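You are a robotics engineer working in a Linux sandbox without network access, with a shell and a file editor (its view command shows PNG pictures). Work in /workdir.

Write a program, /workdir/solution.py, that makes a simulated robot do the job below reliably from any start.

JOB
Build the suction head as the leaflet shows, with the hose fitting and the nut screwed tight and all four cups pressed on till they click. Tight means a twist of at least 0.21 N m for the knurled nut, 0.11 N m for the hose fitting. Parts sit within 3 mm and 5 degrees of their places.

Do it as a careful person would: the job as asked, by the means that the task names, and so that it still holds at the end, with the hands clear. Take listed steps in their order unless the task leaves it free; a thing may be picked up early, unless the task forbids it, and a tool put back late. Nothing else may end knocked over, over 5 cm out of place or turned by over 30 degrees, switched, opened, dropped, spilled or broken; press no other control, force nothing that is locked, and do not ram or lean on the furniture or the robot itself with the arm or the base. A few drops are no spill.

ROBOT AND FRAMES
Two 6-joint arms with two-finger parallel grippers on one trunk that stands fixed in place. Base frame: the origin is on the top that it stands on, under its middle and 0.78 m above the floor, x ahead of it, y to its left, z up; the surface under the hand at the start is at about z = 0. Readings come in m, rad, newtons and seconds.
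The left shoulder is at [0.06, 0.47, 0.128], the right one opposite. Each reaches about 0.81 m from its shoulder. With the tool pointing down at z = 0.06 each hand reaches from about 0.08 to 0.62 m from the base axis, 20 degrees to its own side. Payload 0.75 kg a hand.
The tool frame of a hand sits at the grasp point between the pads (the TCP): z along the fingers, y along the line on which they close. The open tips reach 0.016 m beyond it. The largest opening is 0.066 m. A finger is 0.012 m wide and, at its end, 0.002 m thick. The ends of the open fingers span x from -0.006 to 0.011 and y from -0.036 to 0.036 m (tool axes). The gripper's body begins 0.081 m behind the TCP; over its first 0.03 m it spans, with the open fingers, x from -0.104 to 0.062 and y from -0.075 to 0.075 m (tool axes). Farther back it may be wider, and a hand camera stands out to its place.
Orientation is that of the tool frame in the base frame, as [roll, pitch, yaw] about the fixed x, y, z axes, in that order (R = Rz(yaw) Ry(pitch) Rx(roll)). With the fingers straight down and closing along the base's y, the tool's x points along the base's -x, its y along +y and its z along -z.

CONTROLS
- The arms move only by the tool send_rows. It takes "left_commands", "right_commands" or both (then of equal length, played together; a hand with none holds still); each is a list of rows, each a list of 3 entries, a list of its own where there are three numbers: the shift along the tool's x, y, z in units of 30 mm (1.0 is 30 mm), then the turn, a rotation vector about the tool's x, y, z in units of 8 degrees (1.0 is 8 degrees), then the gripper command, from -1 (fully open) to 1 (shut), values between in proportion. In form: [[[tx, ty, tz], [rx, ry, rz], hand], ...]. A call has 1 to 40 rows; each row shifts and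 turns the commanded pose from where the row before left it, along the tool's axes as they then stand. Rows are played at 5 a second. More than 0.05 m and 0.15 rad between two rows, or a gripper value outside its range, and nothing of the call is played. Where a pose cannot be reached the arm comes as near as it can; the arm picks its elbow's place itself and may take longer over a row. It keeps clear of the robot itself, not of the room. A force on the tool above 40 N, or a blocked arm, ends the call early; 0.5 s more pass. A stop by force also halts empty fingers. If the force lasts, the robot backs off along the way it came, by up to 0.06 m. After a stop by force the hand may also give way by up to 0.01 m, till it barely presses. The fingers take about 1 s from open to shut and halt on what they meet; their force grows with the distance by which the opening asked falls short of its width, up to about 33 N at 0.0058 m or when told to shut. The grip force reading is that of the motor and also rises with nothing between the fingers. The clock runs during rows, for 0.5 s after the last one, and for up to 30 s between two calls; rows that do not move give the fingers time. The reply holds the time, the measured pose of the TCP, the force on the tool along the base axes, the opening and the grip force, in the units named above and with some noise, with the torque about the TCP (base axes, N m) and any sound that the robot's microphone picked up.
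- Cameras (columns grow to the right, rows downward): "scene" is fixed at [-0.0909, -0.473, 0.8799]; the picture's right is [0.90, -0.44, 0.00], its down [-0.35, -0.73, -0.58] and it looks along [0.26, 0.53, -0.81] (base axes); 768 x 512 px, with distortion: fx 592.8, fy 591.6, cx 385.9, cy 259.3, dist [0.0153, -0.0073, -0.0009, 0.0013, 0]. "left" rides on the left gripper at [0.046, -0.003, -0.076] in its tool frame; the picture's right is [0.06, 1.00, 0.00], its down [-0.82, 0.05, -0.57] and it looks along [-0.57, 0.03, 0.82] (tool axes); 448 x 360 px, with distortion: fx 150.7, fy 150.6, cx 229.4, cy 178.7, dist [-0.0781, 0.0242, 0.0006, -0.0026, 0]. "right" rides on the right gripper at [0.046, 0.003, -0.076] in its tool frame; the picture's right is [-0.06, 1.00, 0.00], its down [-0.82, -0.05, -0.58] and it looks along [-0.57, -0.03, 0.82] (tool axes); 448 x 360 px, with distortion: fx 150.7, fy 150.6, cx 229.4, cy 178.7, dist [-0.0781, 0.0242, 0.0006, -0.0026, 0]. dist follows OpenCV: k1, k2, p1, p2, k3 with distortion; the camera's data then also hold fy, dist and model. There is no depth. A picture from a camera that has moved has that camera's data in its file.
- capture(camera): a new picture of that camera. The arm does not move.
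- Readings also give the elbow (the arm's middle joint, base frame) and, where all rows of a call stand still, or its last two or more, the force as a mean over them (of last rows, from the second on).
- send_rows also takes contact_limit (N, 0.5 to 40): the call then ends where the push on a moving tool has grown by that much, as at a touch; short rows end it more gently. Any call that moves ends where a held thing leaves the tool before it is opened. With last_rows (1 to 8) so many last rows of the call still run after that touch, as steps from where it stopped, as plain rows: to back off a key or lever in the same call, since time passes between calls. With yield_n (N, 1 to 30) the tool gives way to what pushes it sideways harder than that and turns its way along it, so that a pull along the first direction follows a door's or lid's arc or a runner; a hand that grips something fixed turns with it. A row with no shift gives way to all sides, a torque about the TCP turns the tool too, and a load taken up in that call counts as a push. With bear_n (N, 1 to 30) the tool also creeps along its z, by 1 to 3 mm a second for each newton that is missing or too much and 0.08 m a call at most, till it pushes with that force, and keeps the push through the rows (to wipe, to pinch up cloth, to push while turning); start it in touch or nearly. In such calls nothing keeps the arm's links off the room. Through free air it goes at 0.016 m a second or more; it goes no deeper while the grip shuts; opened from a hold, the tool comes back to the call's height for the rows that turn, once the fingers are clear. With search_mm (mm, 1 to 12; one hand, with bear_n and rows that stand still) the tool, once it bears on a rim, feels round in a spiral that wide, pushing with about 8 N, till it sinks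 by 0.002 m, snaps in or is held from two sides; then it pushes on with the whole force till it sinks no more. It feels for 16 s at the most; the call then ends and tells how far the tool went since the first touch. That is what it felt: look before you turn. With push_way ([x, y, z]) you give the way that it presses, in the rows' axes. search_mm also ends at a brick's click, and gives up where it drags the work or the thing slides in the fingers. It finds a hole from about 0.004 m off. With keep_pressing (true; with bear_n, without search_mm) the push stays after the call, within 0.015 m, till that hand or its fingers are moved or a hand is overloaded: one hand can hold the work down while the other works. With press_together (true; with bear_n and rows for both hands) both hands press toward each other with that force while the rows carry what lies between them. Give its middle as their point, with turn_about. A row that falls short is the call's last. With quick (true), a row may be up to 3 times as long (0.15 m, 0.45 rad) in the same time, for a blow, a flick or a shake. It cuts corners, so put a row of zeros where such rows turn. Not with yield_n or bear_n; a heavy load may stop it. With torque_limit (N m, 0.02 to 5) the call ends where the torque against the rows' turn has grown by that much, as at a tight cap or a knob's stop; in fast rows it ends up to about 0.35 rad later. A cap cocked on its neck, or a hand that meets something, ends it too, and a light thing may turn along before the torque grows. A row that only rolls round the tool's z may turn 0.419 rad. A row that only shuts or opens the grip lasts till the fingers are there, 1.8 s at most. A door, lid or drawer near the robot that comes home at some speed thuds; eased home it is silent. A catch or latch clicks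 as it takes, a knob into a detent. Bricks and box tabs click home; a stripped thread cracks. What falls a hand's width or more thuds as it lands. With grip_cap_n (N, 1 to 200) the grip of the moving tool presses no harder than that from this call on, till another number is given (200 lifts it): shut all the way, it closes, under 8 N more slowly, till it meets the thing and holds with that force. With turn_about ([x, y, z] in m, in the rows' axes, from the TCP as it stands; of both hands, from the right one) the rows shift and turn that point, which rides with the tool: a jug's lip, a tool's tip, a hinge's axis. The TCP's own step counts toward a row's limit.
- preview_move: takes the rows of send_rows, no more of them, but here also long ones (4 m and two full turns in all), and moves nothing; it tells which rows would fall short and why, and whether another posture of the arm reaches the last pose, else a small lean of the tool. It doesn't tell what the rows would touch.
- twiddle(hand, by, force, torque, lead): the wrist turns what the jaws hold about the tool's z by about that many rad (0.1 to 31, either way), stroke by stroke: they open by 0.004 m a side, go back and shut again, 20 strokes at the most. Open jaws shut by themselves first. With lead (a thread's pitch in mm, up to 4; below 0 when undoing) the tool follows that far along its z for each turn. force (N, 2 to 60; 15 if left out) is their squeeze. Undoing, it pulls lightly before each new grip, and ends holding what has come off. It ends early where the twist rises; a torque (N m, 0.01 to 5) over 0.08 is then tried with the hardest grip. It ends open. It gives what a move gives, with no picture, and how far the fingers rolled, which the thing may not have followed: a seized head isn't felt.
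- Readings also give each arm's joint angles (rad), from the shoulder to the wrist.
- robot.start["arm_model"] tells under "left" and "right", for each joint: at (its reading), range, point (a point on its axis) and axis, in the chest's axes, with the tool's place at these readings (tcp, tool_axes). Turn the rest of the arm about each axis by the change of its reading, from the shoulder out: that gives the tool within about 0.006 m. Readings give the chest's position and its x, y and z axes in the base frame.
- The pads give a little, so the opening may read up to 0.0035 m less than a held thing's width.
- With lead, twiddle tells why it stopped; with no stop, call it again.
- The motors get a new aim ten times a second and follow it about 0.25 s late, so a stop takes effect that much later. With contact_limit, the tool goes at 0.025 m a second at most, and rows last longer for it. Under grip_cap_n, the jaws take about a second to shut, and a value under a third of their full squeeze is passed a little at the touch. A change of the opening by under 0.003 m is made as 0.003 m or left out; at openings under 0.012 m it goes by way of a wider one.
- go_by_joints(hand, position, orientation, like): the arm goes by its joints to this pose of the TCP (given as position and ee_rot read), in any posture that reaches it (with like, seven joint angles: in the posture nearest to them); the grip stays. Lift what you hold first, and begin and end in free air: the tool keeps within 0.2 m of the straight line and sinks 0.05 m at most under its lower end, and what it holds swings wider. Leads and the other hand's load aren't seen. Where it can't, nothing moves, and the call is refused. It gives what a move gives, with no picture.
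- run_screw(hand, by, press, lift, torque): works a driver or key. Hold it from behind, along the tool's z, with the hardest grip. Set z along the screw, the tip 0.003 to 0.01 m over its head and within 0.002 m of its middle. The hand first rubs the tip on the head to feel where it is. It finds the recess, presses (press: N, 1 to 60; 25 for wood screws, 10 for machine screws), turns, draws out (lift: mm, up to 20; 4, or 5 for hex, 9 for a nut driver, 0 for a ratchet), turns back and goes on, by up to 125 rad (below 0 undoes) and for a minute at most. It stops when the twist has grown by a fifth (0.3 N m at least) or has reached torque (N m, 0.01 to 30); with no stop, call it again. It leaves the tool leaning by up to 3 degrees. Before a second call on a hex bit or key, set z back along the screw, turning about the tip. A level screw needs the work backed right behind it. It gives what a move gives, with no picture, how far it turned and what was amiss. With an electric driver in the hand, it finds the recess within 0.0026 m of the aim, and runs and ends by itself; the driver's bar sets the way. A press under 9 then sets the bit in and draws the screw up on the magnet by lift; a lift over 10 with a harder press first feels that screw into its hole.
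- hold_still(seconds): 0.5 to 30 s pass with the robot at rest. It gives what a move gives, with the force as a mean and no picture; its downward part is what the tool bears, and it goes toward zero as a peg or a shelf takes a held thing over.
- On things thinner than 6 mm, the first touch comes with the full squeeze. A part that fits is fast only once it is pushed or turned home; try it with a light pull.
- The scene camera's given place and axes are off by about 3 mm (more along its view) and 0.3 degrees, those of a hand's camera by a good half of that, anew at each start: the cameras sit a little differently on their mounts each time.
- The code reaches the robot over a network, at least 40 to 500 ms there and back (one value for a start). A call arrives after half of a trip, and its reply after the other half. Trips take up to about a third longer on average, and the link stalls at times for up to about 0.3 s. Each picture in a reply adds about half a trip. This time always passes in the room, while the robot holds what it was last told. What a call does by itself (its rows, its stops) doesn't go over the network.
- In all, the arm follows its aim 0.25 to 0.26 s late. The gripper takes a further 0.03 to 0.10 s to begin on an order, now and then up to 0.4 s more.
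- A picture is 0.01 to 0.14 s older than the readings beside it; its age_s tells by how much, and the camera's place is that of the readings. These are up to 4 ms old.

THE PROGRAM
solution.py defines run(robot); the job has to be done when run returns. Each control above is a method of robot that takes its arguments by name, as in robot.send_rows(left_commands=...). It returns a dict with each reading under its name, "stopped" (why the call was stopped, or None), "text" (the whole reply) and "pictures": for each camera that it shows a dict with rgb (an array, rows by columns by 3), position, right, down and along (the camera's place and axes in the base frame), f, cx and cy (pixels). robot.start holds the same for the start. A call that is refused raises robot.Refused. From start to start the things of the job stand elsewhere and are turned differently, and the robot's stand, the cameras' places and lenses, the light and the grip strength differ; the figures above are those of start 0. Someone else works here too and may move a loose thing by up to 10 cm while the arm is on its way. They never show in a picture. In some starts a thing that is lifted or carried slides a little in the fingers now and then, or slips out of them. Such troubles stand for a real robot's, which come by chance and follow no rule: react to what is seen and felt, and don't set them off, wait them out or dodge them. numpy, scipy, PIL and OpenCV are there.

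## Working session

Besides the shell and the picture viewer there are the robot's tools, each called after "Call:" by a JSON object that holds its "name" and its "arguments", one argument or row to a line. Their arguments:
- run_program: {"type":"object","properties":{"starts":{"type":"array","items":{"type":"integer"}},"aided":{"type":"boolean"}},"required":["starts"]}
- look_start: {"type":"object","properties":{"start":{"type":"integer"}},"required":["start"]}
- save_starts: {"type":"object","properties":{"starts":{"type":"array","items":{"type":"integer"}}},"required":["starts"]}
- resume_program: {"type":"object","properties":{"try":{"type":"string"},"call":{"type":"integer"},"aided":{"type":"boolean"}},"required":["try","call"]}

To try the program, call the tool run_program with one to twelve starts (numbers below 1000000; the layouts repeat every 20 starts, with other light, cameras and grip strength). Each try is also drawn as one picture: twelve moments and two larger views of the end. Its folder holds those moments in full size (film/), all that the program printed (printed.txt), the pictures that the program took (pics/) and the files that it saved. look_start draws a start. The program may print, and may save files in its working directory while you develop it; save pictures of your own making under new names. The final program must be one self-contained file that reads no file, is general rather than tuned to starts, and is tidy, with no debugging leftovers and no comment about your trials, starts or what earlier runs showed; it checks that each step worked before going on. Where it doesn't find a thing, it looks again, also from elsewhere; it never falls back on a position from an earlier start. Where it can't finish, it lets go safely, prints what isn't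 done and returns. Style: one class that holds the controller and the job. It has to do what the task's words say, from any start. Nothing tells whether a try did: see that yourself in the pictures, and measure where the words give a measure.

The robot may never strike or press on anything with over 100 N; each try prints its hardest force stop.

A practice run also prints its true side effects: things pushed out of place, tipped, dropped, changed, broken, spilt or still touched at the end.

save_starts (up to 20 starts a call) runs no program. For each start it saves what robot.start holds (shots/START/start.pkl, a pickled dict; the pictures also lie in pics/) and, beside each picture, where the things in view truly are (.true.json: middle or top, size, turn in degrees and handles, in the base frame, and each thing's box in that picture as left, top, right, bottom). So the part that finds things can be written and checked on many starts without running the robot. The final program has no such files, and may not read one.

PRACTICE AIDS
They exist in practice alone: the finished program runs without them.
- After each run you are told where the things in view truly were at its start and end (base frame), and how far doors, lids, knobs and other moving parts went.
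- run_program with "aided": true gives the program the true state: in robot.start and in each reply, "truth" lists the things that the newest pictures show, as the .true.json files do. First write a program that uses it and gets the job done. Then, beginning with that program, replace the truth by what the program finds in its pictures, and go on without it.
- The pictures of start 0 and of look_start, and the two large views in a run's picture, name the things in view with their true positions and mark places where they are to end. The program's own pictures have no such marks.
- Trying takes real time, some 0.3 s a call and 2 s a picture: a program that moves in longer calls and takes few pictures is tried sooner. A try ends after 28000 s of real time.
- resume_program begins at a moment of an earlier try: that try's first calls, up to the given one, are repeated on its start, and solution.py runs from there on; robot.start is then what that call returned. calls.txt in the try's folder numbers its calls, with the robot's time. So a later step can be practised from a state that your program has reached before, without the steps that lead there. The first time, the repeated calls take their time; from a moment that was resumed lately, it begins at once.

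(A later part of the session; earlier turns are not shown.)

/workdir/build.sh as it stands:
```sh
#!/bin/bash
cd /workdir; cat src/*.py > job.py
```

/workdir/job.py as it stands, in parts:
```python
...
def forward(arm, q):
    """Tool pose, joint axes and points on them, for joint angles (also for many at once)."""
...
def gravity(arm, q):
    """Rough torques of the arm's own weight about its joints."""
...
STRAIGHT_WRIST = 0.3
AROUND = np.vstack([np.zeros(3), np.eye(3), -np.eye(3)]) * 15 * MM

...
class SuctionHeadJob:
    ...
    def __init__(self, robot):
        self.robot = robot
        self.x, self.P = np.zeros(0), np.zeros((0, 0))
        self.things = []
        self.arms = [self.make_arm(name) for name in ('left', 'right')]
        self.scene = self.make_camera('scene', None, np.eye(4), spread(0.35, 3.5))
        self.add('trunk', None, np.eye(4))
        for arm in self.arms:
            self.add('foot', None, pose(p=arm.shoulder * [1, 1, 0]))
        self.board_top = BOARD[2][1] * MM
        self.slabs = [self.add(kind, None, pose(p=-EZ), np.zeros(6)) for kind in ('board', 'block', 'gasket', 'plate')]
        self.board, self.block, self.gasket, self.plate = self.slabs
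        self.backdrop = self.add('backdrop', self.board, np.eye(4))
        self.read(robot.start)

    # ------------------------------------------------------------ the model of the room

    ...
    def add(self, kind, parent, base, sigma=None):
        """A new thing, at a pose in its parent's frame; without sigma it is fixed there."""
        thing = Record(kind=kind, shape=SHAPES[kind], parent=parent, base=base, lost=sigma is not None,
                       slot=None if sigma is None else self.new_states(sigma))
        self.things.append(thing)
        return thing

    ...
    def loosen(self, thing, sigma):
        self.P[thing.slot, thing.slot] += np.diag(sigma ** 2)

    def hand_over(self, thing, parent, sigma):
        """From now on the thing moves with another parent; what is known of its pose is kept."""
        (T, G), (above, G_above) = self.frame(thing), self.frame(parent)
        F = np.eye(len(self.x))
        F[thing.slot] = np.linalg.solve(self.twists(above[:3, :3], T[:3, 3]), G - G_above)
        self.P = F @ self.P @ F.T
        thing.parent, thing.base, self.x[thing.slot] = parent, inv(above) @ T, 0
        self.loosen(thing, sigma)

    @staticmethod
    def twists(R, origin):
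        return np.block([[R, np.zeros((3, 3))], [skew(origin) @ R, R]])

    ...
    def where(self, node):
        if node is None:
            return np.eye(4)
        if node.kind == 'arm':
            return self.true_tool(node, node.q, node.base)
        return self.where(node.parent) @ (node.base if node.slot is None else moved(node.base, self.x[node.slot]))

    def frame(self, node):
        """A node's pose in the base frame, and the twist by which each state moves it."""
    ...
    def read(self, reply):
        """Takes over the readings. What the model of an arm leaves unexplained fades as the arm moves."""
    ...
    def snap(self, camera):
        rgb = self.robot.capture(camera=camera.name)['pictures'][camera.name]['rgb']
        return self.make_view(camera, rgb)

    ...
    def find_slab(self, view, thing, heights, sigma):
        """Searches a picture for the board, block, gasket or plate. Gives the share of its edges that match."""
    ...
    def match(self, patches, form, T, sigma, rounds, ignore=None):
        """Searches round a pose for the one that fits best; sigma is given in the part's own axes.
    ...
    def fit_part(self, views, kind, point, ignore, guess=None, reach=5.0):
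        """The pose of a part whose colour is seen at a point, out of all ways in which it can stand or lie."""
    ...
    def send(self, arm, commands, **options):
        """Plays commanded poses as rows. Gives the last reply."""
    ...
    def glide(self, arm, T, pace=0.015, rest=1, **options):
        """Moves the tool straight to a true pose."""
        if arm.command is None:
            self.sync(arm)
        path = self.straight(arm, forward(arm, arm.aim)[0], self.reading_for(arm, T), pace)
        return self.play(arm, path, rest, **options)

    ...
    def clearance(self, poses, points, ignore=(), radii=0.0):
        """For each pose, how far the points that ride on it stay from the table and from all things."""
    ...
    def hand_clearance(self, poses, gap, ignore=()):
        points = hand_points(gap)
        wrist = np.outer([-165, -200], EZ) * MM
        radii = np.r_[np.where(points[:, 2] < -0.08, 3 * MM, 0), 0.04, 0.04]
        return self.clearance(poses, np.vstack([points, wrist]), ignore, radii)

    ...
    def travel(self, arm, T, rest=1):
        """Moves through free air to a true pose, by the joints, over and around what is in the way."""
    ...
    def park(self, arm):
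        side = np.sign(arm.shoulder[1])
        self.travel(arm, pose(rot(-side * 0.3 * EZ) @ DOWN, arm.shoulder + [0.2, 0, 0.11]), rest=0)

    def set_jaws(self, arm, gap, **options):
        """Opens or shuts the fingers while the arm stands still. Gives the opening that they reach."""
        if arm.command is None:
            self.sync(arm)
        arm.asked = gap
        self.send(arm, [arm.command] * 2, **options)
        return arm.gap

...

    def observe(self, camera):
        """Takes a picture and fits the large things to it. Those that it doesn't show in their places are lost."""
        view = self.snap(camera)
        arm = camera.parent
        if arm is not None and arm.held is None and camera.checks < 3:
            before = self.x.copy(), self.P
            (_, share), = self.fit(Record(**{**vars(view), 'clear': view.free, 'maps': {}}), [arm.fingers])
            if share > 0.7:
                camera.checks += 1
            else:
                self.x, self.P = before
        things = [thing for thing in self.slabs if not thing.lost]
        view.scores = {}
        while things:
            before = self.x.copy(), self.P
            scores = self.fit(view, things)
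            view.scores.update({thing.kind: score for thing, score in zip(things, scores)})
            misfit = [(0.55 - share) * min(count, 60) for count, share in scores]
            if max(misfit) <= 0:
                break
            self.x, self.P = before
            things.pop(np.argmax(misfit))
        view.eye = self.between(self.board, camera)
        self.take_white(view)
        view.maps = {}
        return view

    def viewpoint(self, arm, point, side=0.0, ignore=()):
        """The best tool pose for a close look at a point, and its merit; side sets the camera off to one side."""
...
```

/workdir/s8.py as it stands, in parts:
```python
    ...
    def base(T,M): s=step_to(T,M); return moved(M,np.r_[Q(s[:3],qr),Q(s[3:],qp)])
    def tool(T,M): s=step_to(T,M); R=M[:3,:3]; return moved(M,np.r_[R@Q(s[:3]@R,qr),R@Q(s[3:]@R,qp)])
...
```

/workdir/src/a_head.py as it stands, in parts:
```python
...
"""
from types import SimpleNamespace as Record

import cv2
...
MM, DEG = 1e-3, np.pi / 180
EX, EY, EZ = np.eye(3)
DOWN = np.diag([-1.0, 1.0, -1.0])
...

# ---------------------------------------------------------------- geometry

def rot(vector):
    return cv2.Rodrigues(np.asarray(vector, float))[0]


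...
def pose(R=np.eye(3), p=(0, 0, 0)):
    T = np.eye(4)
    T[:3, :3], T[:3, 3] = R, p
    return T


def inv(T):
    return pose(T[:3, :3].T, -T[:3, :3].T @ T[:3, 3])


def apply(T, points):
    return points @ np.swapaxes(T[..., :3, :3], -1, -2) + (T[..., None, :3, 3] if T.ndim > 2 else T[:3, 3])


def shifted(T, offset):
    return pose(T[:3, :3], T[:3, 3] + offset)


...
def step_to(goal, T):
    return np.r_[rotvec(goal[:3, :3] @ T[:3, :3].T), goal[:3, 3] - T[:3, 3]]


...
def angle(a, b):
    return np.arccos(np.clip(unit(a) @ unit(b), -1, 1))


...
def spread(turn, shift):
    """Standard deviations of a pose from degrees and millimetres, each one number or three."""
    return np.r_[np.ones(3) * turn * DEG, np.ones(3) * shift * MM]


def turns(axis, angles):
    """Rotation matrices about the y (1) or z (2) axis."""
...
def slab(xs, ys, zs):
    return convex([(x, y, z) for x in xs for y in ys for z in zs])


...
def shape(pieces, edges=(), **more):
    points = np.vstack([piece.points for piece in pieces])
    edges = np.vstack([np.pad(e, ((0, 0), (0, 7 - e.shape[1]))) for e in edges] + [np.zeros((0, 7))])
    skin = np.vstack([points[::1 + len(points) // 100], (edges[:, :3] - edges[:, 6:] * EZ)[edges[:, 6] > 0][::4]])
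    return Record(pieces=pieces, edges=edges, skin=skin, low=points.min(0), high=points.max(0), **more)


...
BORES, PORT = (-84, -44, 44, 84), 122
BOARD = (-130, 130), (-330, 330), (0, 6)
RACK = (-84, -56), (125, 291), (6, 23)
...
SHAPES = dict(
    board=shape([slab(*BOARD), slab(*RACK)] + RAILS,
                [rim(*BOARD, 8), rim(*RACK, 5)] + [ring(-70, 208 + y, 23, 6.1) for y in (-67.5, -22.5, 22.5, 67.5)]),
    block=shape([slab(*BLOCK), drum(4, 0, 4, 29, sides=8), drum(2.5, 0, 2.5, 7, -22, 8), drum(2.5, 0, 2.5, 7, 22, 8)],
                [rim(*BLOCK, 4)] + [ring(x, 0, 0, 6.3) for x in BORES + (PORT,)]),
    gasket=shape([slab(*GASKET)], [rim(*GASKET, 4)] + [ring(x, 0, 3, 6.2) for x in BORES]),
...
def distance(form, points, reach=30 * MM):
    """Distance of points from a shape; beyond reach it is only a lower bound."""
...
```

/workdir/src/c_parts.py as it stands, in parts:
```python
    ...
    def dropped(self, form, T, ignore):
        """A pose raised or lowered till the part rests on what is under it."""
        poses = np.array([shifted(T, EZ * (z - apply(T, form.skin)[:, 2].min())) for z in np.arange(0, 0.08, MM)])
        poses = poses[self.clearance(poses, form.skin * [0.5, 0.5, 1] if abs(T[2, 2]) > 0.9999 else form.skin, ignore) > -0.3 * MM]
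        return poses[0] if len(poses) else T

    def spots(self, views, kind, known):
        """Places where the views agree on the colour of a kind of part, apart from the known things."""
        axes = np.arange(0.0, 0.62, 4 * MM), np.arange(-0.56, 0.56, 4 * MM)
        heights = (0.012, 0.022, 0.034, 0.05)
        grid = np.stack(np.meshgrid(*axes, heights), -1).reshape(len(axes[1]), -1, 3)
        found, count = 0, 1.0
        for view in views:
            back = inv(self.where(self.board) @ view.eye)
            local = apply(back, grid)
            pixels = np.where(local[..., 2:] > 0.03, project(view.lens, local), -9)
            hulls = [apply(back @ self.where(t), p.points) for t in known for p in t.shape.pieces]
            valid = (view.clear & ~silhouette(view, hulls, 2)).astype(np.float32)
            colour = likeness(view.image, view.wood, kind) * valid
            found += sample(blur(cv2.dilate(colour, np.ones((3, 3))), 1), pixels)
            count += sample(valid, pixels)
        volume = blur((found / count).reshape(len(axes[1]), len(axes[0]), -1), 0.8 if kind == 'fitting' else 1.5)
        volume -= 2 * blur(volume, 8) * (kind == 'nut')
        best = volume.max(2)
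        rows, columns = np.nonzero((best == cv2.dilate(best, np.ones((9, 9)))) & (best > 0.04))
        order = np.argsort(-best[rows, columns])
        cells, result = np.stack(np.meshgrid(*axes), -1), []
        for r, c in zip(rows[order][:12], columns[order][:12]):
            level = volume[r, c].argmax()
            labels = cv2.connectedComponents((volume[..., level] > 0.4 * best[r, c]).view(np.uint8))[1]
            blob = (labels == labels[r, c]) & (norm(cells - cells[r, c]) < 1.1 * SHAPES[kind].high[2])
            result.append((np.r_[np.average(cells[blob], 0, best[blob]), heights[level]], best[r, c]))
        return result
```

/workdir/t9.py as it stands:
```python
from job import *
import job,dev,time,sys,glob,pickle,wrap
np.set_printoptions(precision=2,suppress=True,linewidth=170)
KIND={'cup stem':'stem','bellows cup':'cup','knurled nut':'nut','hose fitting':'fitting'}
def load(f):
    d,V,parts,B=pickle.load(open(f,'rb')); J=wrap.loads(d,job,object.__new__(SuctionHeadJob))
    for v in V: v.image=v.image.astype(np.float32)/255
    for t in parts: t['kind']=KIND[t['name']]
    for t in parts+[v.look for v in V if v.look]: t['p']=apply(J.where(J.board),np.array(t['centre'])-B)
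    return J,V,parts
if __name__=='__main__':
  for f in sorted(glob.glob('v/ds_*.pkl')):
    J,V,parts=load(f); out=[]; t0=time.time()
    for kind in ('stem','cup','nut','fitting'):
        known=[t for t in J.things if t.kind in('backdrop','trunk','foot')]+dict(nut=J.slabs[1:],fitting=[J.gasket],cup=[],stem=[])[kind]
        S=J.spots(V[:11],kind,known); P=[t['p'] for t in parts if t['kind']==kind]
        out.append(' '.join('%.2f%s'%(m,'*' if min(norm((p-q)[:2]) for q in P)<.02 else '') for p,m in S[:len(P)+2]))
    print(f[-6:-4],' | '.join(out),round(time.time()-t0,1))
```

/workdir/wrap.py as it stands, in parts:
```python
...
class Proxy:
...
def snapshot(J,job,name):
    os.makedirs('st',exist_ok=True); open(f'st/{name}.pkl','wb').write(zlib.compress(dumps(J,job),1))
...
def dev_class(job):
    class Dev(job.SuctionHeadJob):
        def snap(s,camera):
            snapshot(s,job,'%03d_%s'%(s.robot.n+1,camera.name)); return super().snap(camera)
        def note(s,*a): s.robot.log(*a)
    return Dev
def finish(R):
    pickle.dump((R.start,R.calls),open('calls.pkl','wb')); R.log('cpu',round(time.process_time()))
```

```bash
cd /workdir; python3 - <<'EOF'
p='/workdir/src/a_head.py'; s=open(p).read()
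s=s.replace("board=shape([slab(*BOARD), slab(*RACK)]","board=shape([slab(*BOARD[:2], (-12, 6)), slab(*RACK)]")
open(p,'w').write(s)
p='/workdir/src/c_parts.py'; s=open(p).read()
old=s[s.index("        poses = poses[self.clearance("):s.index("    def spots(")]
s=s.replace(old,'''        points = form.skin * [0.3, 0.3, 1] if abs(T[2, 2]) > 0.9999 else form.skin
        return poses[np.argmax(self.clearance(poses, points, ignore) > -0.3 * MM)]

''')
open(p,'w').write(s)
EOF
./build.sh; python3 t10.py stem cup | sed 's/[0-9]\.[0-9][0-9] //g'
```

```text
21 s 0: 0 0.7 > 0 0.6 | s 99: 101 1.0 > 99 2.7 | s 0: 0 0.7 > 0 0.8 | s 0: 0 1.0 > 0 2.0 | c 0: 0 0.6 > 0 0.5 | c 0: 0 1.3 > 0 0.8 | c 0: 0 1.2 > 0 0.9 | c 72: 72 0.9 > 74 1.0 11.7
22 s 0: 0 0.4 > 0 0.3 | s 99: 104 3.3 > 99 0.9 | s 0: 0 0.4 > 0 0.4 | s 99: 98 1.7 > 98 0.8 | c 0: 0 0.9 > 0 0.5 | c 0: 0 0.8 > 0 0.5 | c 0: 0 0.6 > 0 0.5 | c 73: 74 0.8 > 74 1.9 11.4
24 s 99: 104 1.0 > 100 1.1 | s 5: 0 0.5 > 0 0.4 | s 0: 0 0.2 > 0 0.5 | s 99: 99 0.5 > 98 0.4 | c 0: 0 0.8 > 0 0.6 | c 0: 0 0.6 > 0 0.6 | c 0: 0 0.7 > 0 0.9 | c 0: 0 0.3 > 0 0.4 12.1
25 s 0: 0 2.8 > 0 2.8 | s 0: 0 2.8 > 0 3.0 | s 0: 0 3.0 > 0 2.5 | s 0: 0 2.8 > 0 3.2 | c 0: 0 2.1 > 0 2.0 | c 0: 0 2.5 > 0 2.7 | c 0: 0 1.6 > 0 2.7 | c 0: 0 2.3 > 0 3.4 12.4
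26 s 0: 0 1.3 > 0 0.7 | s 0: 0 0.8 > 0 1.0 | s 0: 0 0.7 > 0 0.6 | s 0: 0 0.7 > 0 0.6 | c 0: 0 2.1 > 0 0.8 | c 0: 0 0.7 > 0 0.4 | c 0: 0 0.7 > 0 0.3 | c 0: 68 10.6 > 0 0.7 12.9
28 s 99: 100 1.9 > 100 1.5 | s 0: 0 0.4 > 0 0.4 | s 0: 0 1.1 > 0 1.0 | s 0: 0 0.4 > 0 0.6 | c 0: 0 2.1 > 0 0.5 | c 0: 0 0.7 > 0 0.3 | c 0: 0 0.8 > 0 0.4 | c 0: 0 1.5 > 0 1.0 12.5
29 s 0: 0 0.5 > 0 0.5 | s 99: 98 7.8 > 99 0.4 | s 0: 0 0.5 > 0 0.5 | s 0: 0 0.2 > 0 0.6 | c 0: 0 0.2 > 0 0.5 | c 0: 0 1.5 > 0 1.1 | c 0: 0 0.9 > 0 0.8 | c 0: 0 0.3 > 0 0.5 13.2
30 s 99: 99 0.6 > 98 0.7 | s 0: 0 0.2 > 0 0.5 | s 0: 0 0.0 > 0 0.3 | s 0: 0 0.8 > 0 0.4 | c 71: 70 0.5 > 69 0.6 | c 0: 0 0.6 > 0 0.5 | c 0: 0 0.2 > 0 0.1 | c 0: 0 0.9 > 0 0.4 12.5
32 s 0: 0 0.9 > 0 0.5 | s 0: 0 0.8 > 0 0.7 | s 0: 0 0.4 > 0 0.2 | s 0: 0 0.4 > 0 0.6 | c 0: 0 0.4 > 0 0.3 | c 0: 0 0.5 > 0 0.5 | c 0: 0 0.5 > 0 0.3 | c 83: 61 9.7 > 82 4.0 12.6
33 s 0: 0 0.5 > 0 0.4 | s 0: 0 0.3 > 0 0.3 | s 99: 102 0.6 > 98 0.9 | s 0: 0 0.8 > 0 0.5 | c 0: 0 0.7 > 0 1.5 | c 74: 75 0.9 > 75 1.4 | c 73: 74 1.0 > 73 0.7 | c 0: 0 0.6 > 0 0.6 11.8
```

```bash
cd /workdir; python3 - <<'EOF'
p='/workdir/src/b_core.py'; s=open(p).read()
s=s.replace("""        self.backdrop = self.add('backdrop', self.board, np.eye(4))
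""","""        self.backdrop = self.add('backdrop', self.board, np.eye(4))
        self.parts = [self.add(kind, None, pose(p=-EZ)) for kind in ['fitting', 'nut'] + 4 * ['stem', 'cup']]
        self.fitting, self.nut = self.parts[:2]
""")
s=s.replace("base=base, lost=sigma is not None,","base=base, lost=base[2, 3] < 0,")
s=s.replace('''        (T, G), (above, G_above) = self.frame(thing), self.frame(parent)
        F = np.eye(len(self.x))
        F[thing.slot] = np.linalg.solve(self.twists(above[:3, :3], T[:3, 3]), G - G_above)
        self.P = F @ self.P @ F.T
        thing.parent, thing.base, self.x[thing.slot] = parent, inv(above) @ T, 0
        self.loosen(thing, sigma)
''','''        (T, G), (above, G_above) = self.frame(thing), self.frame(parent)
        thing.parent, thing.base = parent, inv(above) @ T
        if thing.slot is not None:
            F = np.eye(len(self.x))
            F[thing.slot] = np.linalg.solve(self.twists(above[:3, :3], T[:3, 3]), G - G_above)
            self.P, self.x[thing.slot] = F @ self.P @ F.T, 0
            self.loosen(thing, sigma)
''').replace("def hand_over(self, thing, parent, sigma):","def hand_over(self, thing, parent, sigma=spread(0.5, 0.7)):")
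s=s.replace("AROUND = ","""SURVEY = ((0.19, 0.26, 0.17, 0, 0), (0.30, 0.24, 0.17, -15, 10), (0.26, 0.06, 0.16, -35, 10), (0.19, 0.05, 0.15, -10, -5),
          (0.24, 0.17, 0.12, -90, 15))
# For each kind: the height at which it is held, its width there, the opening to reach round it, and the squeeze.
HOLDS = dict(stem=(34, 10, 28, 200), cup=(18, 28, 44, 200), nut=(11, 29, 44, 200), fitting=(15, 23, 40, 200),
             gasket=(0, 46, 60, 10), plate=(0, 44, 58, 200), block=(0, 56, 66, 200))
PAD = np.array([4, 0, 10]) * MM
AROUND = """)
open(p,'w').write(s)
EOF
cat >> src/e_look.py <<'EOF'

    def survey(self, arms):
        """Pictures of the whole work area from the scene camera and from the given hands."""
        for arm in self.arms:
            self.park(arm)
        views = [self.overview()]
        for arm in arms:
            side = np.sign(arm.shoulder[1])
            for x, y, z, yaw, tilt in SURVEY:
                middle = 0 if self.board.lost else self.where(self.board)[1, 3]
                self.travel(arm, pose(rot(EZ * side * yaw * DEG) @ DOWN @ rot(-EY * tilt * DEG), [x, side * y + middle, z]))
                views.append(self.observe(arm.camera))
            self.park(arm)
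        return views

    def overview(self):
        """A picture from the scene camera, in which the large things that are lost are searched for."""
        view = self.snap(self.scene)
        for thing, heights, sigma in ((self.board, [6], spread([0.05, 0.05, 1], [6, 6, 0.1])),
                                      (self.gasket, [17], spread([0.1, 0.1, 2], [6, 6, 0.2])),
                                      (self.plate, [22], spread([0.1, 0.1, 2], [6, 6, 0.2])),
                                      (self.block, [37], spread([3, 3, 2], [6, 6, 3]))):
            if thing.lost:
                self.find_slab(view, thing, np.array(heights) * MM, sigma)
                if thing is not self.board:
                    self.loosen(thing, spread(0.3, 1.0))
        return self.observe(self.scene, view)

    def search(self, views, kind):
        """Looks in pictures for the lost parts of a kind."""
        lost = [part for part in self.parts if part.kind == kind and part.lost]
        known = [t for t in self.things if t.kind in ('backdrop', 'trunk', 'foot') or t in self.parts and not t.lost]
        known += dict(nut=self.slabs[1:], fitting=[self.gasket]).get(kind, [])
        found = []
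        for point, strength in self.spots(views, kind, known)[:len(lost) + (1 if kind in ('stem', 'cup') else 4)] if lost else ():
            merit, share, T = self.fit_part(views, kind, point, lost)
            self.note('spot', kind, point * 1000, round(strength, 2), round(merit), round(share, 2), round(angle(T[:3, 2], EZ) / DEG))
            found.append((share * strength ** 0.3, T))
        for merit, T in sorted(found, key=lambda item: -item[0]):
            taken = [part for part in self.parts if not part.lost
                     and distance(part.shape, apply(inv(self.where(part)) @ T, SHAPES[kind].skin)).min() < -2 * MM]
            if lost and merit > 0.1 and not taken:
                part = lost.pop()
                part.parent, part.base, part.lost = self.board, inv(self.where(self.board)) @ T, False

    def colour_spot(self, part):
        form = part.shape.coloured
        return apply(self.where(part), (form.low + form.high) / 2)

    def inspect(self, arm, part):
        """Takes two close looks at a part and corrects its pose. Gives the share of its edges that match."""
        views = []
        for side in (-0.35, 0.35):
            T, _ = self.viewpoint(arm, self.colour_spot(part), side)
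            if T is None:
                raise RuntimeError(f'no view of a {part.kind}')
            self.travel(arm, T)
            views.append(self.observe(arm.camera))
        _, share, T = self.fit_part(views, part.kind, self.colour_spot(part), [part], self.where(part))
        self.note('inspect', part.kind, round(share, 2), step_to(T, self.where(part)) * 1000, round(angle(T[:3, 2], EZ) / DEG))
        part.base = inv(self.where(part.parent)) @ T
        return share

    def note(self, *words):
        pass
EOF
python3 - <<'EOF'
p='/workdir/src/e_look.py'; s=open(p).read()
s=s.replace("def observe(self, camera):","def observe(self, camera, view=None):").replace("        view = self.snap(camera)\n        arm = camera.parent","        view = view or self.snap(camera)\n        arm = camera.parent")
open(p,'w').write(s)
p='/workdir/src/a_head.py'; s=open(p).read()
s=s.replace("from types import SimpleNamespace as Record\n","from types import SimpleNamespace\n")
s=s.replace('''

# ---------------------------------------------------------------- geometry
''','''

class Record(SimpleNamespace):
    __eq__, __ne__, __hash__ = object.__eq__, object.__ne__, object.__hash__


# ---------------------------------------------------------------- geometry
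''')
open(p,'w').write(s)
EOF
cat > src/f_plan.py <<'EOF'

    # ------------------------------------------------------------ planning grasps

    @staticmethod
    def grips(kind, tilts):
        """Tool poses in a round part's frame, by tilt against its axis and by turn about it."""
        tilt, spin = np.meshgrid(tilts, np.arange(0, 360, 10) * DEG, indexing='ij')
        poses = np.tile(np.eye(4), tilt.shape + (1, 1))
        poses[..., :3, :3] = turns(2, spin) @ DOWN @ turns(1, -tilt)
        poses[..., :3, 3] = HOLDS[kind][0] * MM * EZ - poses[..., :3, :3] @ PAD
        return poses

    def rate(self, arm, poses, gap, ignore, rise=0.04):
        """The merit of tool poses for taking or leaving a thing; below -5 where they can't be used."""
        flat = poses.reshape(-1, 4, 4)
        above = flat + rise * pose(0 * DOWN, EZ) * [[1], [1], [1], [0]]
        q, comfort = self.comfort(arm, flat)
        comfort = np.minimum(comfort, self.comfort(arm, above)[1])
        merit = np.full(len(flat), -9.0)
        good = np.flatnonzero((comfort > 0.06) & (flat[:, 2, 2] < -0.4))
        if len(good):
            good = good[self.hand_clearance(flat[good], gap, ignore) > 0.3 * MM]
        if len(good):
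            room = np.min([self.hand_clearance(flat[good] + (above - flat)[good] * k, gap, ignore) for k in (0.15, 0.6)], 0)
            merit[good] = (np.minimum(room, 0.008) / 0.008 + 2 * np.minimum(comfort[good], 0.3) - 9 * (room < 1.5 * MM)
                           - 0.8 * (1 + flat[good, 2, 2]) - 0.04 * abs(q[good, 5]) - 0.05 * abs(q[good, 3]))
        return merit.reshape(poses.shape[:-2])

    def plan(self, part, goals, tilts, arms=None):
        """The best way to take a round part and to set it at one of the goals with the same grip."""
        grips, gap = self.grips(part.kind, tilts), HOLDS[part.kind][2] * MM
        best = Record(merit=-4)
        for arm in arms or self.arms:
            take = self.rate(arm, self.where(part) @ grips, gap, [part])
            if part.kind == 'fitting':
                take -= 0.1 * (np.arange(36) % 6 != 0)
            rows = np.flatnonzero(take.max(1) > -5)
            for goal in goals if len(rows) else ():
                leave = self.rate(arm, goal @ grips[rows], gap, [part])
                merit = take[rows].max(1) + leave.max(1) - 0.5 * abs(tilts[rows])
                k = merit.argmax()
                if merit[k] > best.merit:
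                    grip = grips[rows[k], take[rows[k]].argmax()]
                    best = Record(merit=merit[k], arm=arm, grip=grip, tilt=tilts[rows[k]],
                                  goal=goal @ grips[rows[k], leave[k].argmax()] @ inv(grip))
        return best if best.merit > -4 else None
EOF
./build.sh
cat > solution.py <<'EOF'
import sys; sys.path.insert(0,'/workdir')
import job,wrap,pickle
from job import *
def run(robot):
    R=wrap.Proxy(robot); J=wrap.dev_class(job)(R)
    def show(tag,a,T=None):
        r=R.last; R.log(tag,'err',None if T is None else step_to(T,J.where(a))*1000,'F',r[a.name+'_force'],'gap',a.gap,r[a.name+'_finger_force'])
    try:
        V=J.survey(J.arms)
        for k in ('stem','cup','fitting','nut'): J.search(V,k)
        wrap.snapshot(J,job,'surveyed'); R.log('SURVEYED')
        stems=[p for p in J.parts if p.kind=='stem' and J.where(p)[2,2]>.99]
        for p,x in zip(stems,BORES):
            goal=lambda:J.where(J.block)@pose(p=np.array([x,0,-16])*MM)
            tilts=np.arange(-30,31,5)*DEG
            pl=J.plan(p,[goal()],tilts)
            if pl is None: R.log('no plan'); continue
            a=pl.arm; J.inspect(a,p); pl=J.plan(p,[goal()],tilts,[a]); R.log('plan',a.name,pl.merit,pl.tilt/DEG)
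            T=J.where(p)@pl.grip; a.asked=HOLDS['stem'][2]*MM
            J.travel(a,shifted(T,EZ*.035)); J.observe(a.camera); T=J.where(p)@pl.grip; show('pre',a,shifted(T,EZ*.035))
            J.glide(a,T,.008); show('at',a,T); J.observe(a.camera); T=J.where(p)@pl.grip; show('seen',a,T)
            J.hand_over(p,a); a.held=p; J.set_jaws(a,0); show('shut',a,T); J.observe(a.camera)
            J.glide(a,shifted(T,EZ*.04)); J.observe(a.camera); show('up',a)
            G=inv(J.where(J.block))@pl.goal; tool=lambda h:shifted(J.where(J.block)@G@inv(p.base),EZ*h*MM)
            J.travel(a,tool(30)); J.observe(a.camera); show('over',a,tool(30))
            J.glide(a,tool(19),.004); J.observe(a.camera); show('near',a,tool(19))
            J.glide(a,tool(12),.002); show('in1',a,tool(12))
            J.glide(a,tool(5),.003); show('in2',a,tool(5))
            J.glide(a,tool(-3),.003); show('in3',a,tool(0)); J.observe(a.camera)
            J.set_jaws(a,.025); J.hand_over(p,J.block); a.held=None; show('open',a,None)
            J.glide(a,shifted(J.where(a),EZ*.05)); J.observe(a.camera); J.park(a)
    finally: wrap.finish(R)
EOF
```

```text
(no output)
```

Call:
{"name": "run_program", "arguments": {
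  "starts": [3]
}}

```text
start 3: the program ran to its end; ended at 197 s after 123 calls; force stops 0; side effects: none; picture: runs/015_start3/film.png
truly, at the start (base frame, m): manifold block middle [0.232, -0.013, 0.037], turned -90.0 degrees; fibre gasket middle [0.367, 0.157, 0.016], turned -90.0 degrees; clamp plate middle [0.367, -0.093, 0.018], turned -90.0 degrees; cup stem middle [0.305, 0.164, 0.034], turned -84.0 degrees; cup stem middle [0.153, 0.15, 0.028], turned 13.0 degrees; cup stem middle [0.299, 0.354, 0.034], turned 119.0 degrees; cup stem middle [0.249, 0.349, 0.034], turned -97.0 degrees; bellows cup middle [0.185, -0.294, 0.019], turned 39.0 degrees; bellows cup middle [0.383, -0.295, 0.019], turned 39.0 degrees; bellows cup middle [0.286, -0.181, 0.019], turned -112.0 degrees; bellows cup middle [0.3, -0.105, 0.019], turned -33.0 degrees; knurled nut middle [0.169, 0.096, 0.016], turned 79.0 degrees; hose fitting middle [0.358, -0.227, 0.017], turned 145.0 degrees; suction kit board middle [0.292, 0.032, 0.012], turned -90.0 degrees; suction head leaflet middle [0.525, 0.225, 0.133], turned -90.0 degrees; letter m middle [0.511, -0.038, 0.03], turned -98.0 degrees
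truly, at the end (base frame, m): manifold block middle [0.232, -0.013, 0.037], turned -90.0 degrees; fibre gasket middle [0.367, 0.157, 0.016], turned -90.0 degrees; clamp plate middle [0.367, -0.093, 0.018], turned -90.0 degrees; cup stem middle [0.232, -0.082, 0.051], turned -103.0 degrees; cup stem middle [0.232, 0.086, 0.051], turned 18.0 degrees; cup stem middle [0.232, 0.046, 0.051], turned 79.0 degrees; cup stem middle [0.232, -0.042, 0.051], turned -130.0 degrees; bellows cup middle [0.185, -0.294, 0.019], turned 39.0 degrees; bellows cup middle [0.383, -0.295, 0.019], turned 39.0 degrees; bellows cup middle [0.286, -0.181, 0.019], turned -112.0 degrees; bellows cup middle [0.3, -0.105, 0.019], turned -33.0 degrees; knurled nut middle [0.169, 0.096, 0.016], turned 79.0 degrees; hose fitting middle [0.358, -0.227, 0.017], turned 145.0 degrees; suction head leaflet middle [0.525, 0.225, 0.133], turned -90.0 degrees; letter w middle [0.609, -0.384, 0.072], turned -101.0 degrees; letter a middle [0.59, -0.314, 0.072], turned -11.0 degrees
```

```bash
cd /workdir; cat runs/015*/log.txt | cut -c1-220
```

```text
[27 41s] spot stem [303.5 165.6  22. ] 0.74 394 0.53 0
[27 41s] spot stem [298.4 358.1  22. ] 0.7 322 0.49 0
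[27 41s] spot stem [247.9 353.6  22. ] 0.69 475 0.52 0
[27 41s] spot stem [151.9 149.8  22. ] 0.67 388 0.44 0
[27 41s] spot stem [297.2 149.5  50. ] 0.18 336 0.49 0
[27 41s] spot cup [ 299.  -104.5   22. ] 0.83 478 0.68 0
[27 41s] spot cup [ 286.7 -180.8   22. ] 0.82 746 0.71 0
[27 41s] spot cup [ 182.1 -289.6   34. ] 0.8 349 0.58 0
[27 41s] spot cup [ 384.1 -297.9   22. ] 0.79 257 0.61 0
[27 41s] spot cup [508.3 144.7  12. ] 0.33 0 -0.2 97
[27 41s] spot fitting [ 344.1 -216.7   22. ] 0.72 229 0.38 86
[27 41s] spot fitting [ 324.8 -119.    50. ] 0.16 -42 0.11 64
[27 41s] spot fitting [ 335.8 -175.6   34. ] 0.13 15 0.16 56
[27 41s] spot nut [611.7  -9.9  50. ] 0.39 4 0.2 102
[27 41s] spot nut [  4.5 359.5  50. ] 0.38 2 0.17 45
[27 41s] spot nut [166.5  95.9  12. ] 0.32 267 0.51 0
[27 41s] spot nut [ 525.6 -397.2   12. ] 0.29 3 0.16 24
[27 41s] spot nut [ 368.9 -306.3   12. ] 0.29 59 0.34 24
[27 41s] SURVEYED
[31 64s] inspect stem 0.5 [ 0.  -0.  28.7 -0.1  0.2 -0. ] 0
[31 64s] plan left 3.195868029017592 0.0
[33 68s] pre err [-3.5 -2.3 -4.4 -1.2 -0.3  0.9] F [0.5, -1.7, -0.5] gap 0.0281 0.0
[34 70s] at err [-2.3  0.8 -3.2 -0.9 -1.4  0.3] F [-1.2, 2.3, -1.8] gap 0.0281 0.0
[35 70s] seen err [-2.3 -0.4 -4.1 -1.  -1.4  0.7] F [-1.2, 2.3, -1.8] gap 0.0281 0.0
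[36 72s] shut err [-2.3 -0.4 -4.1 -1.  -1.2  0.5] F [0.1, 1.0, -0.3] gap 0.0086 32.9
[39 74s] up err None F [0.4, -1.8, -1.6] gap 0.0086 32.8
[41 77s] over err [ 3.7  0.9  1.2 -0.6  0.  -1.5] F [2.3, -4.8, 0.7] gap 0.0086 33.3
[43 79s] near err [-0.1 -1.6  0.4  0.4 -1.4 -0.4] F [-2.4, 4.6, -1.9] gap 0.0086 33.3
[44 81s] in1 err [ 7.9  2.6  1.7 -0.6  0.6 -4.7] F [-1.6, 5.0, 1.6] gap 0.0086 32.9
[45 83s] in2 err [10.6  1.4  1.4  0.7  1.2 -2.1] F [-1.8, 2.3, -3.2] gap 0.0086 32.9
[46 84s] in3 err [ 9.6  4.2 -0.4  0.7  1.5 -2.3] F [2.1, -6.7, 8.5] gap 0.0086 33.3
[48 86s] open err None F [-1.3, 2.4, 1.1] gap 0.0256 0.1
[55 96s] inspect stem 0.45 [  -0.2   -0.3 -146.9    0.     0.1   -0.1] 0
[55 96s] plan left 3.1961125833284543 0.0
[57 101s] pre err [-5.8 -0.3  0.1  1.9 -1.6  0.9] F [1.5, -0.2, -1.8] gap 0.0284 0.1
[58 103s] at err [-4.3 -5.5 -0.8  2.  -1.2  0.5] F [1.4, 0.5, 0.2] gap 0.0284 0.1
[59 103s] seen err [-4.5 -3.9 -2.   1.8 -1.2  0.3] F [1.4, 0.5, 0.2] gap 0.0284 0.1
[60 105s] shut err [-3.6 -2.1 -1.9  1.6 -0.8  0.2] F [2.1, -0.2, 0.2] gap 0.0086 32.6
[63 107s] up err None F [-2.8, 1.6, -3.7] gap 0.0086 32.6
[65 111s] over err [-4.9 -4.9 -2.6  2.1 -1.3 -0.7] F [-2.7, 7.7, -2.6] gap 0.0086 33.1
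[67 113s] near err [ 1.3 -2.1  2.3  1.1  0.5 -0.8] F [3.7, -6.6, 0.7] gap 0.0086 33.0
[68 115s] in1 err [ 2.4  0.4  2.7  0.5 -0.1 -1.8] F [-0.8, 2.5, -1.4] gap 0.0086 32.9
[69 117s] in2 err [ 5.4  3.7  3.1  0.5 -0.3 -1.9] F [-0.5, 1.8, -0.2] gap 0.0086 32.9
[70 118s] in3 err [ 7.3  4.4  1.5  0.1  0.3 -1.7] F [0.1, -1.0, 4.7] gap 0.0086 32.6
[72 120s] open err None F [1.4, -4.2, 2.9] gap 0.0245 0.1
[79 130s] inspect stem 0.42 [-0.  -0.  48.7 -0.4 -0.4  0.1] 0
[79 130s] plan left 3.1970101308159347 0.0
[81 135s] pre err [-2.  -1.6 -3.1  1.3 -1.2  0.1] F [3.9, -2.5, -0.6] gap 0.0277 0.1
[82 138s] at err [-2.8 -6.4  1.4  1.7 -0.5  0.6] F [-0.5, -0.7, -2.1] gap 0.0277 0.1
[83 138s] seen err [-2.  -5.6  1.5  1.6 -0.7  0.2] F [-0.5, -0.7, -2.1] gap 0.0277 0.1
[84 139s] shut err [-2.8 -2.7  1.5  1.6 -0.5  0.1] F [0.2, -0.3, -0.3] gap 0.0086 32.6
[87 141s] up err None F [-4.5, 0.5, -2.1] gap 0.0086 32.4
[89 146s] over err [-2.3  1.9  0.5  2.4  0.3 -1.5] F [-2.7, 5.8, -0.5] gap 0.0086 33.0
[91 148s] near err [ 0.4  2.9  0.9  2.  -0.2 -1.9] F [0.9, -1.8, 0.2] gap 0.0086 32.7
[92 150s] in1 err [ 0.6  5.2  1.1  1.4  0.5 -4.5] F [0.4, -3.9, 2.1] gap 0.0086 32.9
[93 152s] in2 err [ 15.5   5.3   3.6   0.9   1.5 -11.2] F [2.5, -7.1, 9.3] gap 0.0086 32.5
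[94 153s] in3 err [ 8.3  4.7  2.2 -0.3  1.2 -1.5] F [1.1, -4.4, 1.3] gap 0.0086 33.3
[96 155s] open err None F [3.7, -9.2, 1.5] gap 0.0245 0.0
[103 167s] inspect stem 0.53 [  0.    0.  106.3   0.5   0.2   0.1] 0
[103 167s] plan left 3.0846752201917553 10.0
[105 171s] pre err [-3.8  0.8 -3.4  1.8 -2.  -1.1] F [-2.1, 4.0, -2.0] gap 0.0277 0.1
[106 174s] at err [-4.8  1.2 -0.   1.1 -2.1 -0.5] F [-1.8, 2.9, -1.8] gap 0.0277 0.1
[107 174s] seen err [-5.7 -0.2  0.3  1.5 -2.3 -0.3] F [-1.8, 2.9, -1.8] gap 0.0277 0.1
[108 175s] shut err [-7.3 -1.4  0.3  1.6 -2.2 -0.4] F [0.7, 0.6, 0.0] gap 0.0086 32.9
[111 177s] up err None F [3.5, -4.4, -1.2] gap 0.0086 32.8
[113 181s] over err [-0.7 -1.2 -2.5  1.7  1.2 -2.1] F [2.3, -7.6, 0.9] gap 0.0086 32.5
[115 183s] near err [-5.4 -2.7 -1.9  1.8 -0.9  0.5] F [-0.3, 1.3, -2.9] gap 0.0086 33.9
[116 185s] in1 err [ 1.5  4.3 -0.1  0.9  0.4 -1.5] F [3.0, -10.0, 1.0] gap 0.0086 32.7
[117 187s] in2 err [ 2.4  4.6  0.2  0.6  0.3 -4.4] F [-2.3, 11.5, -3.2] gap 0.0086 32.7
[118 189s] in3 err [ 2.4  4.6  0.7  0.7  0.4 -2.2] F [-3.3, 10.7, -3.1] gap 0.0086 33.3
[120 190s] open err None F [-4.3, 11.4, -1.5] gap 0.0245 0.0
[123 197s] cpu 29
```

```bash
cd /workdir; cat > solution.py <<'EOF'
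import sys; sys.path.insert(0,'/workdir')
import job,wrap,pickle
from job import *
def run(robot):
    R=wrap.Proxy(robot); J=wrap.dev_class(job)(R); rng=np.random.default_rng(0); L=[]
    try:
        J.park(J.arms[0]); a=J.arms[1]
        for k in range(36):
            rest=(1,3,0)[k%3]
            T=pose(rot(EZ*rng.uniform(-.3,1.5))@DOWN,[rng.uniform(.18,.3),rng.uniform(-.3,0),.17])
            try:
                for stage,dz in enumerate((0,-.03,-.04)):
                    if stage==0: J.travel(a,T,rest)
                    else: J.glide(a,shifted(T,EZ*dz),.006 if stage==1 else .003,rest)
                    if rest==0: J.send(a,[a.command]*2)
                    L.append((rest,stage,a.aim.copy(),a.q.copy(),a.heading.copy(),gravity(a,a.q),step_to(forward(a,a.aim)[0],a.base)))
            except RuntimeError as e: R.log(e)
        pickle.dump(L,open('L.pkl','wb'))
    finally: wrap.finish(R)
EOF
```

```text
(no output)
```

Call:
{"name": "run_program", "arguments": {
  "starts": [3,6]
}}

```text
start 3: the program ran to its end; ended at 277 s after 147 calls; force stops 0; side effects: none; picture: runs/016_start3/film.png
truly, at the start (base frame, m): manifold block middle [0.232, -0.013, 0.037], turned -90.0 degrees; fibre gasket middle [0.367, 0.157, 0.016], turned -90.0 degrees; clamp plate middle [0.367, -0.093, 0.018], turned -90.0 degrees; cup stem middle [0.305, 0.164, 0.034], turned -84.0 degrees; cup stem middle [0.153, 0.15, 0.028], turned 13.0 degrees; cup stem middle [0.299, 0.354, 0.034], turned 119.0 degrees; cup stem middle [0.249, 0.349, 0.034], turned -97.0 degrees; bellows cup middle [0.185, -0.294, 0.019], turned 39.0 degrees; bellows cup middle [0.383, -0.295, 0.019], turned 39.0 degrees; bellows cup middle [0.286, -0.181, 0.019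], turned -112.0 degrees; bellows cup middle [0.3, -0.105, 0.019], turned -33.0 degrees; knurled nut middle [0.169, 0.096, 0.016], turned 79.0 degrees; hose fitting middle [0.358, -0.227, 0.017], turned 145.0 degrees; suction kit board middle [0.292, 0.032, 0.012], turned -90.0 degrees; suction head leaflet middle [0.525, 0.225, 0.133], turned -90.0 degrees; letter m middle [0.511, -0.038, 0.03], turned -98.0 degrees
truly, at the end (base frame, m): manifold block middle [0.232, -0.013, 0.037], turned -90.0 degrees; fibre gasket middle [0.367, 0.157, 0.016], turned -90.0 degrees; clamp plate middle [0.367, -0.093, 0.018], turned -90.0 degrees; cup stem middle [0.305, 0.164, 0.034], turned -84.0 degrees; cup stem middle [0.153, 0.15, 0.028], turned 13.0 degrees; cup stem middle [0.299, 0.354, 0.034], turned 119.0 degrees; cup stem middle [0.249, 0.349, 0.034], turned -97.0 degrees; bellows cup middle [0.185, -0.294, 0.019], turned 39.0 degrees; bellows cup middle [0.383, -0.295, 0.019], turned 39.0 degrees; bellows cup middle [0.286, -0.181, 0.019], turned -112.0 degrees; bellows cup middle [0.3, -0.105, 0.019], turned -33.0 degrees; knurled nut middle [0.169, 0.096, 0.016], turned 79.0 degrees; hose fitting middle [0.358, -0.227, 0.017], turned 145.0 degrees; suction kit board middle [0.292, 0.032, 0.012], turned -90.0 degrees; letter m middle [0.511, -0.038, 0.03], turned -98.0 degrees; suction head leaflet middle [0.525, 0.225, 0.133], turned -90.0 degrees

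start 6: the program ran to its end; ended at 286 s after 147 calls; force stops 0; side effects: none; picture: runs/016_start6/film.png
truly, at the start (base frame, m): manifold block middle [0.232, -0.063, 0.037], turned -90.0 degrees; fibre gasket middle [0.367, 0.107, 0.016], turned -90.0 degrees; clamp plate middle [0.367, -0.143, 0.018], turned -90.0 degrees; cup stem middle [0.394, 0.274, 0.034], turned 167.0 degrees; cup stem middle [0.192, 0.322, 0.028], turned 116.0 degrees; cup stem middle [0.27, 0.292, 0.034], turned -62.0 degrees; cup stem middle [0.167, 0.127, 0.034], turned -56.0 degrees; bellows cup middle [0.392, -0.347, 0.019], turned -142.0 degrees; bellows cup middle [0.267, -0.301, 0.019], turned 81.0 degrees; bellows cup middle [0.315, -0.147, 0.019], turned -177.0 degrees; bellows cup middle [0.431, -0.1, 0.013], turned -60.0 degrees; knurled nut middle [0.152, 0.05, 0.013], turned -92.0 degrees; hose fitting middle [0.228, -0.228, 0.017], turned -71.0 degrees; suction head leaflet middle [0.525, 0.175, 0.133], turned -90.0 degrees; suction kit board middle [0.292, -0.018, 0.012], turned -90.0 degrees; letter m middle [0.511, -0.088, 0.03], turned -98.0 degrees
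truly, at the end (base frame, m): manifold block middle [0.232, -0.063, 0.037], turned -90.0 degrees; fibre gasket middle [0.367, 0.107, 0.016], turned -90.0 degrees; clamp plate middle [0.367, -0.143, 0.018], turned -90.0 degrees; cup stem middle [0.394, 0.274, 0.034], turned 167.0 degrees; cup stem middle [0.192, 0.322, 0.028], turned 116.0 degrees; cup stem middle [0.27, 0.292, 0.034], turned -62.0 degrees; cup stem middle [0.167, 0.127, 0.034], turned -56.0 degrees; bellows cup middle [0.392, -0.347, 0.019], turned -142.0 degrees; bellows cup middle [0.315, -0.147, 0.019], turned -177.0 degrees; bellows cup middle [0.431, -0.1, 0.013], turned -60.0 degrees; knurled nut middle [0.152, 0.05, 0.013], turned -92.0 degrees; hose fitting middle [0.228, -0.228, 0.017], turned -71.0 degrees; suction kit board middle [0.292, -0.018, 0.012], turned -90.0 degrees; letter m middle [0.511, -0.088, 0.03], turned -98.0 degrees; suction head leaflet middle [0.525, 0.175, 0.133], turned -90.0 degrees
```

```bash
cd /workdir; cat > s9.py <<'EOF'
import pickle,numpy as np,glob,sys
np.set_printoptions(precision=1,suppress=True,linewidth=170)
for f in sorted(glob.glob(f'runs/{sys.argv[1]}*/L.pkl')):
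    L=pickle.load(open(f,'rb')); print(f)
    for rest in sorted({l[0] for l in L}):
      for stage in sorted({l[1] for l in L}):
        S=[l for l in L if l[0]==rest and l[1]==stage]; e=np.array([l[2]-l[3] for l in S])*1e3; h=np.array([l[4] for l in S]); c=np.array([l[6] for l in S])*1e3
        print(rest,stage,'mean',e.mean(0),'along',(e*h).mean(0),'sd',e.std(0),'xyz rms',np.sqrt((c[:,3:]**2).mean(0)))
EOF
python3 s9.py 016
```

```text
runs/016_start3/L.pkl
0 0 mean [ 0.1 -8.1  5.2  1.1  0.4  1.3] along [0.6 5.1 1.6 0.  0.3 2.9] sd [2.7 6.3 4.6 1.1 3.7 4.3] xyz rms [1.4 1.6 2.5]
0 1 mean [-0.2 -8.3  7.3  1.7 -0.7  1.1] along [-0.  -8.3  7.3  0.   0.7 -0.5] sd [1.8 4.7 4.2 0.9 2.9 3.2] xyz rms [1.3 1.6 1.8]
0 2 mean [-0.2 -8.5  8.   1.5 -1.8  1.1] along [-0.3 -8.5  8.   0.   1.8 -0.2] sd [1.8 4.6 5.1 0.9 2.7 3.4] xyz rms [1.3 1.6 1.4]
1 0 mean [-0.2 -7.5  5.8  0.7  0.8  0.1] along [1.4 4.6 3.6 0.  0.3 1.9] sd [3.1 5.5 4.3 1.  3.8 3.9] xyz rms [1.8 1.9 1.8]
1 1 mean [-0.1 -7.2  6.3  1.3 -1.   1.2] along [ 0.3 -7.2  6.3  0.   1.   0. ] sd [2.1 4.4 3.5 0.8 2.  2.6] xyz rms [1.6 1.5 1. ]
1 2 mean [-0.1 -9.6  8.8  1.2 -3.5  1.6] along [ 0.4 -9.6  8.8  0.   3.5 -0.4] sd [1.7 4.9 4.5 1.  2.  2.7] xyz rms [1.6 1.7 1.2]
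3 0 mean [-0.9 -6.9  7.   1.  -1.6  2.8] along [-0.1  1.1 -4.4  0.  -2.   3.1] sd [2.1 6.9 9.9 1.2 6.2 2.5] xyz rms [1.3 1.8 2. ]
3 1 mean [ 0.1 -8.6  8.7  1.2 -1.9  1.2] along [-1.1 -5.8  8.7  0.   1.9  0.6] sd [2.1 5.5 7.2 1.3 3.9 1.6] xyz rms [1.4 1.9 1.2]
3 2 mean [ 0.  -7.6  7.4  1.4 -0.9  0.9] along [-0.7 -7.6  7.4  0.   0.9  0.2] sd [1.7 5.9 5.9 1.6 3.5 2.4] xyz rms [1.5 1.6 1.3]
runs/016_start6/L.pkl
0 0 mean [-0.5 -8.2  6.2  0.7 -0.9  0.7] along [-0.6  3.2  0.8  0.  -1.3  1.4] sd [1.5 5.2 6.4 1.2 5.  3.4] xyz rms [1.2 1.6 2. ]
0 1 mean [-0.8 -8.6  8.4  1.  -2.   0.6] along [-0.7 -8.6  8.4  0.   2.  -1. ] sd [1.2 4.7 7.6 1.2 4.2 3. ] xyz rms [1.1 2.1 1.2]
0 2 mean [-1.3 -8.4  7.2  1.2 -1.   0.1] along [-0.9 -8.4  7.2  0.   1.  -1.4] sd [1.4 4.  5.8 1.5 3.7 3.4] xyz rms [0.9 1.9 1.4]
1 0 mean [-1.  -7.   5.4  1.1 -0.  -1. ] along [ 0.6  2.   2.6  0.  -0.1  2.6] sd [3.  5.  4.4 1.6 3.  4.2] xyz rms [1.4 1.8 1.4]
1 1 mean [-0.9 -7.6  6.2  1.   0.7 -1.1] along [ 0.7 -7.6  6.2  0.  -0.7  1.9] sd [2.2 4.7 5.3 1.4 2.3 3.5] xyz rms [1.2 2.2 1. ]
1 2 mean [-0.4 -9.1  8.   0.8 -0.7 -0.5] along [-0.3 -9.1  8.   0.   0.7  1.1] sd [1.8 4.3 4.4 1.  2.6 2.5] xyz rms [1.5 2.1 1.1]
3 0 mean [-1.1 -5.9  5.4  1.3 -1.   1.3] along [-1.5 -0.7 -4.1  0.  -1.8  1.1] sd [2.4 5.6 8.9 2.  5.8 2.6] xyz rms [1.2 1.4 1.7]
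3 1 mean [-1.1 -7.9  6.6  1.2 -1.9 -0.5] along [-1.2 -4.6  6.6  0.   1.9 -0.4] sd [1.9 6.9 7.5 1.2 5.1 1.6] xyz rms [1.4 1.7 1.7]
3 2 mean [-1.2 -8.1  7.4  1.9 -1.6 -1.6] along [-0.9 -8.1  7.4  0.   1.6 -1.6] sd [1.7 7.1 7.3 1.1 4.6 3.3] xyz rms [1.3 1.7 1.5]
```

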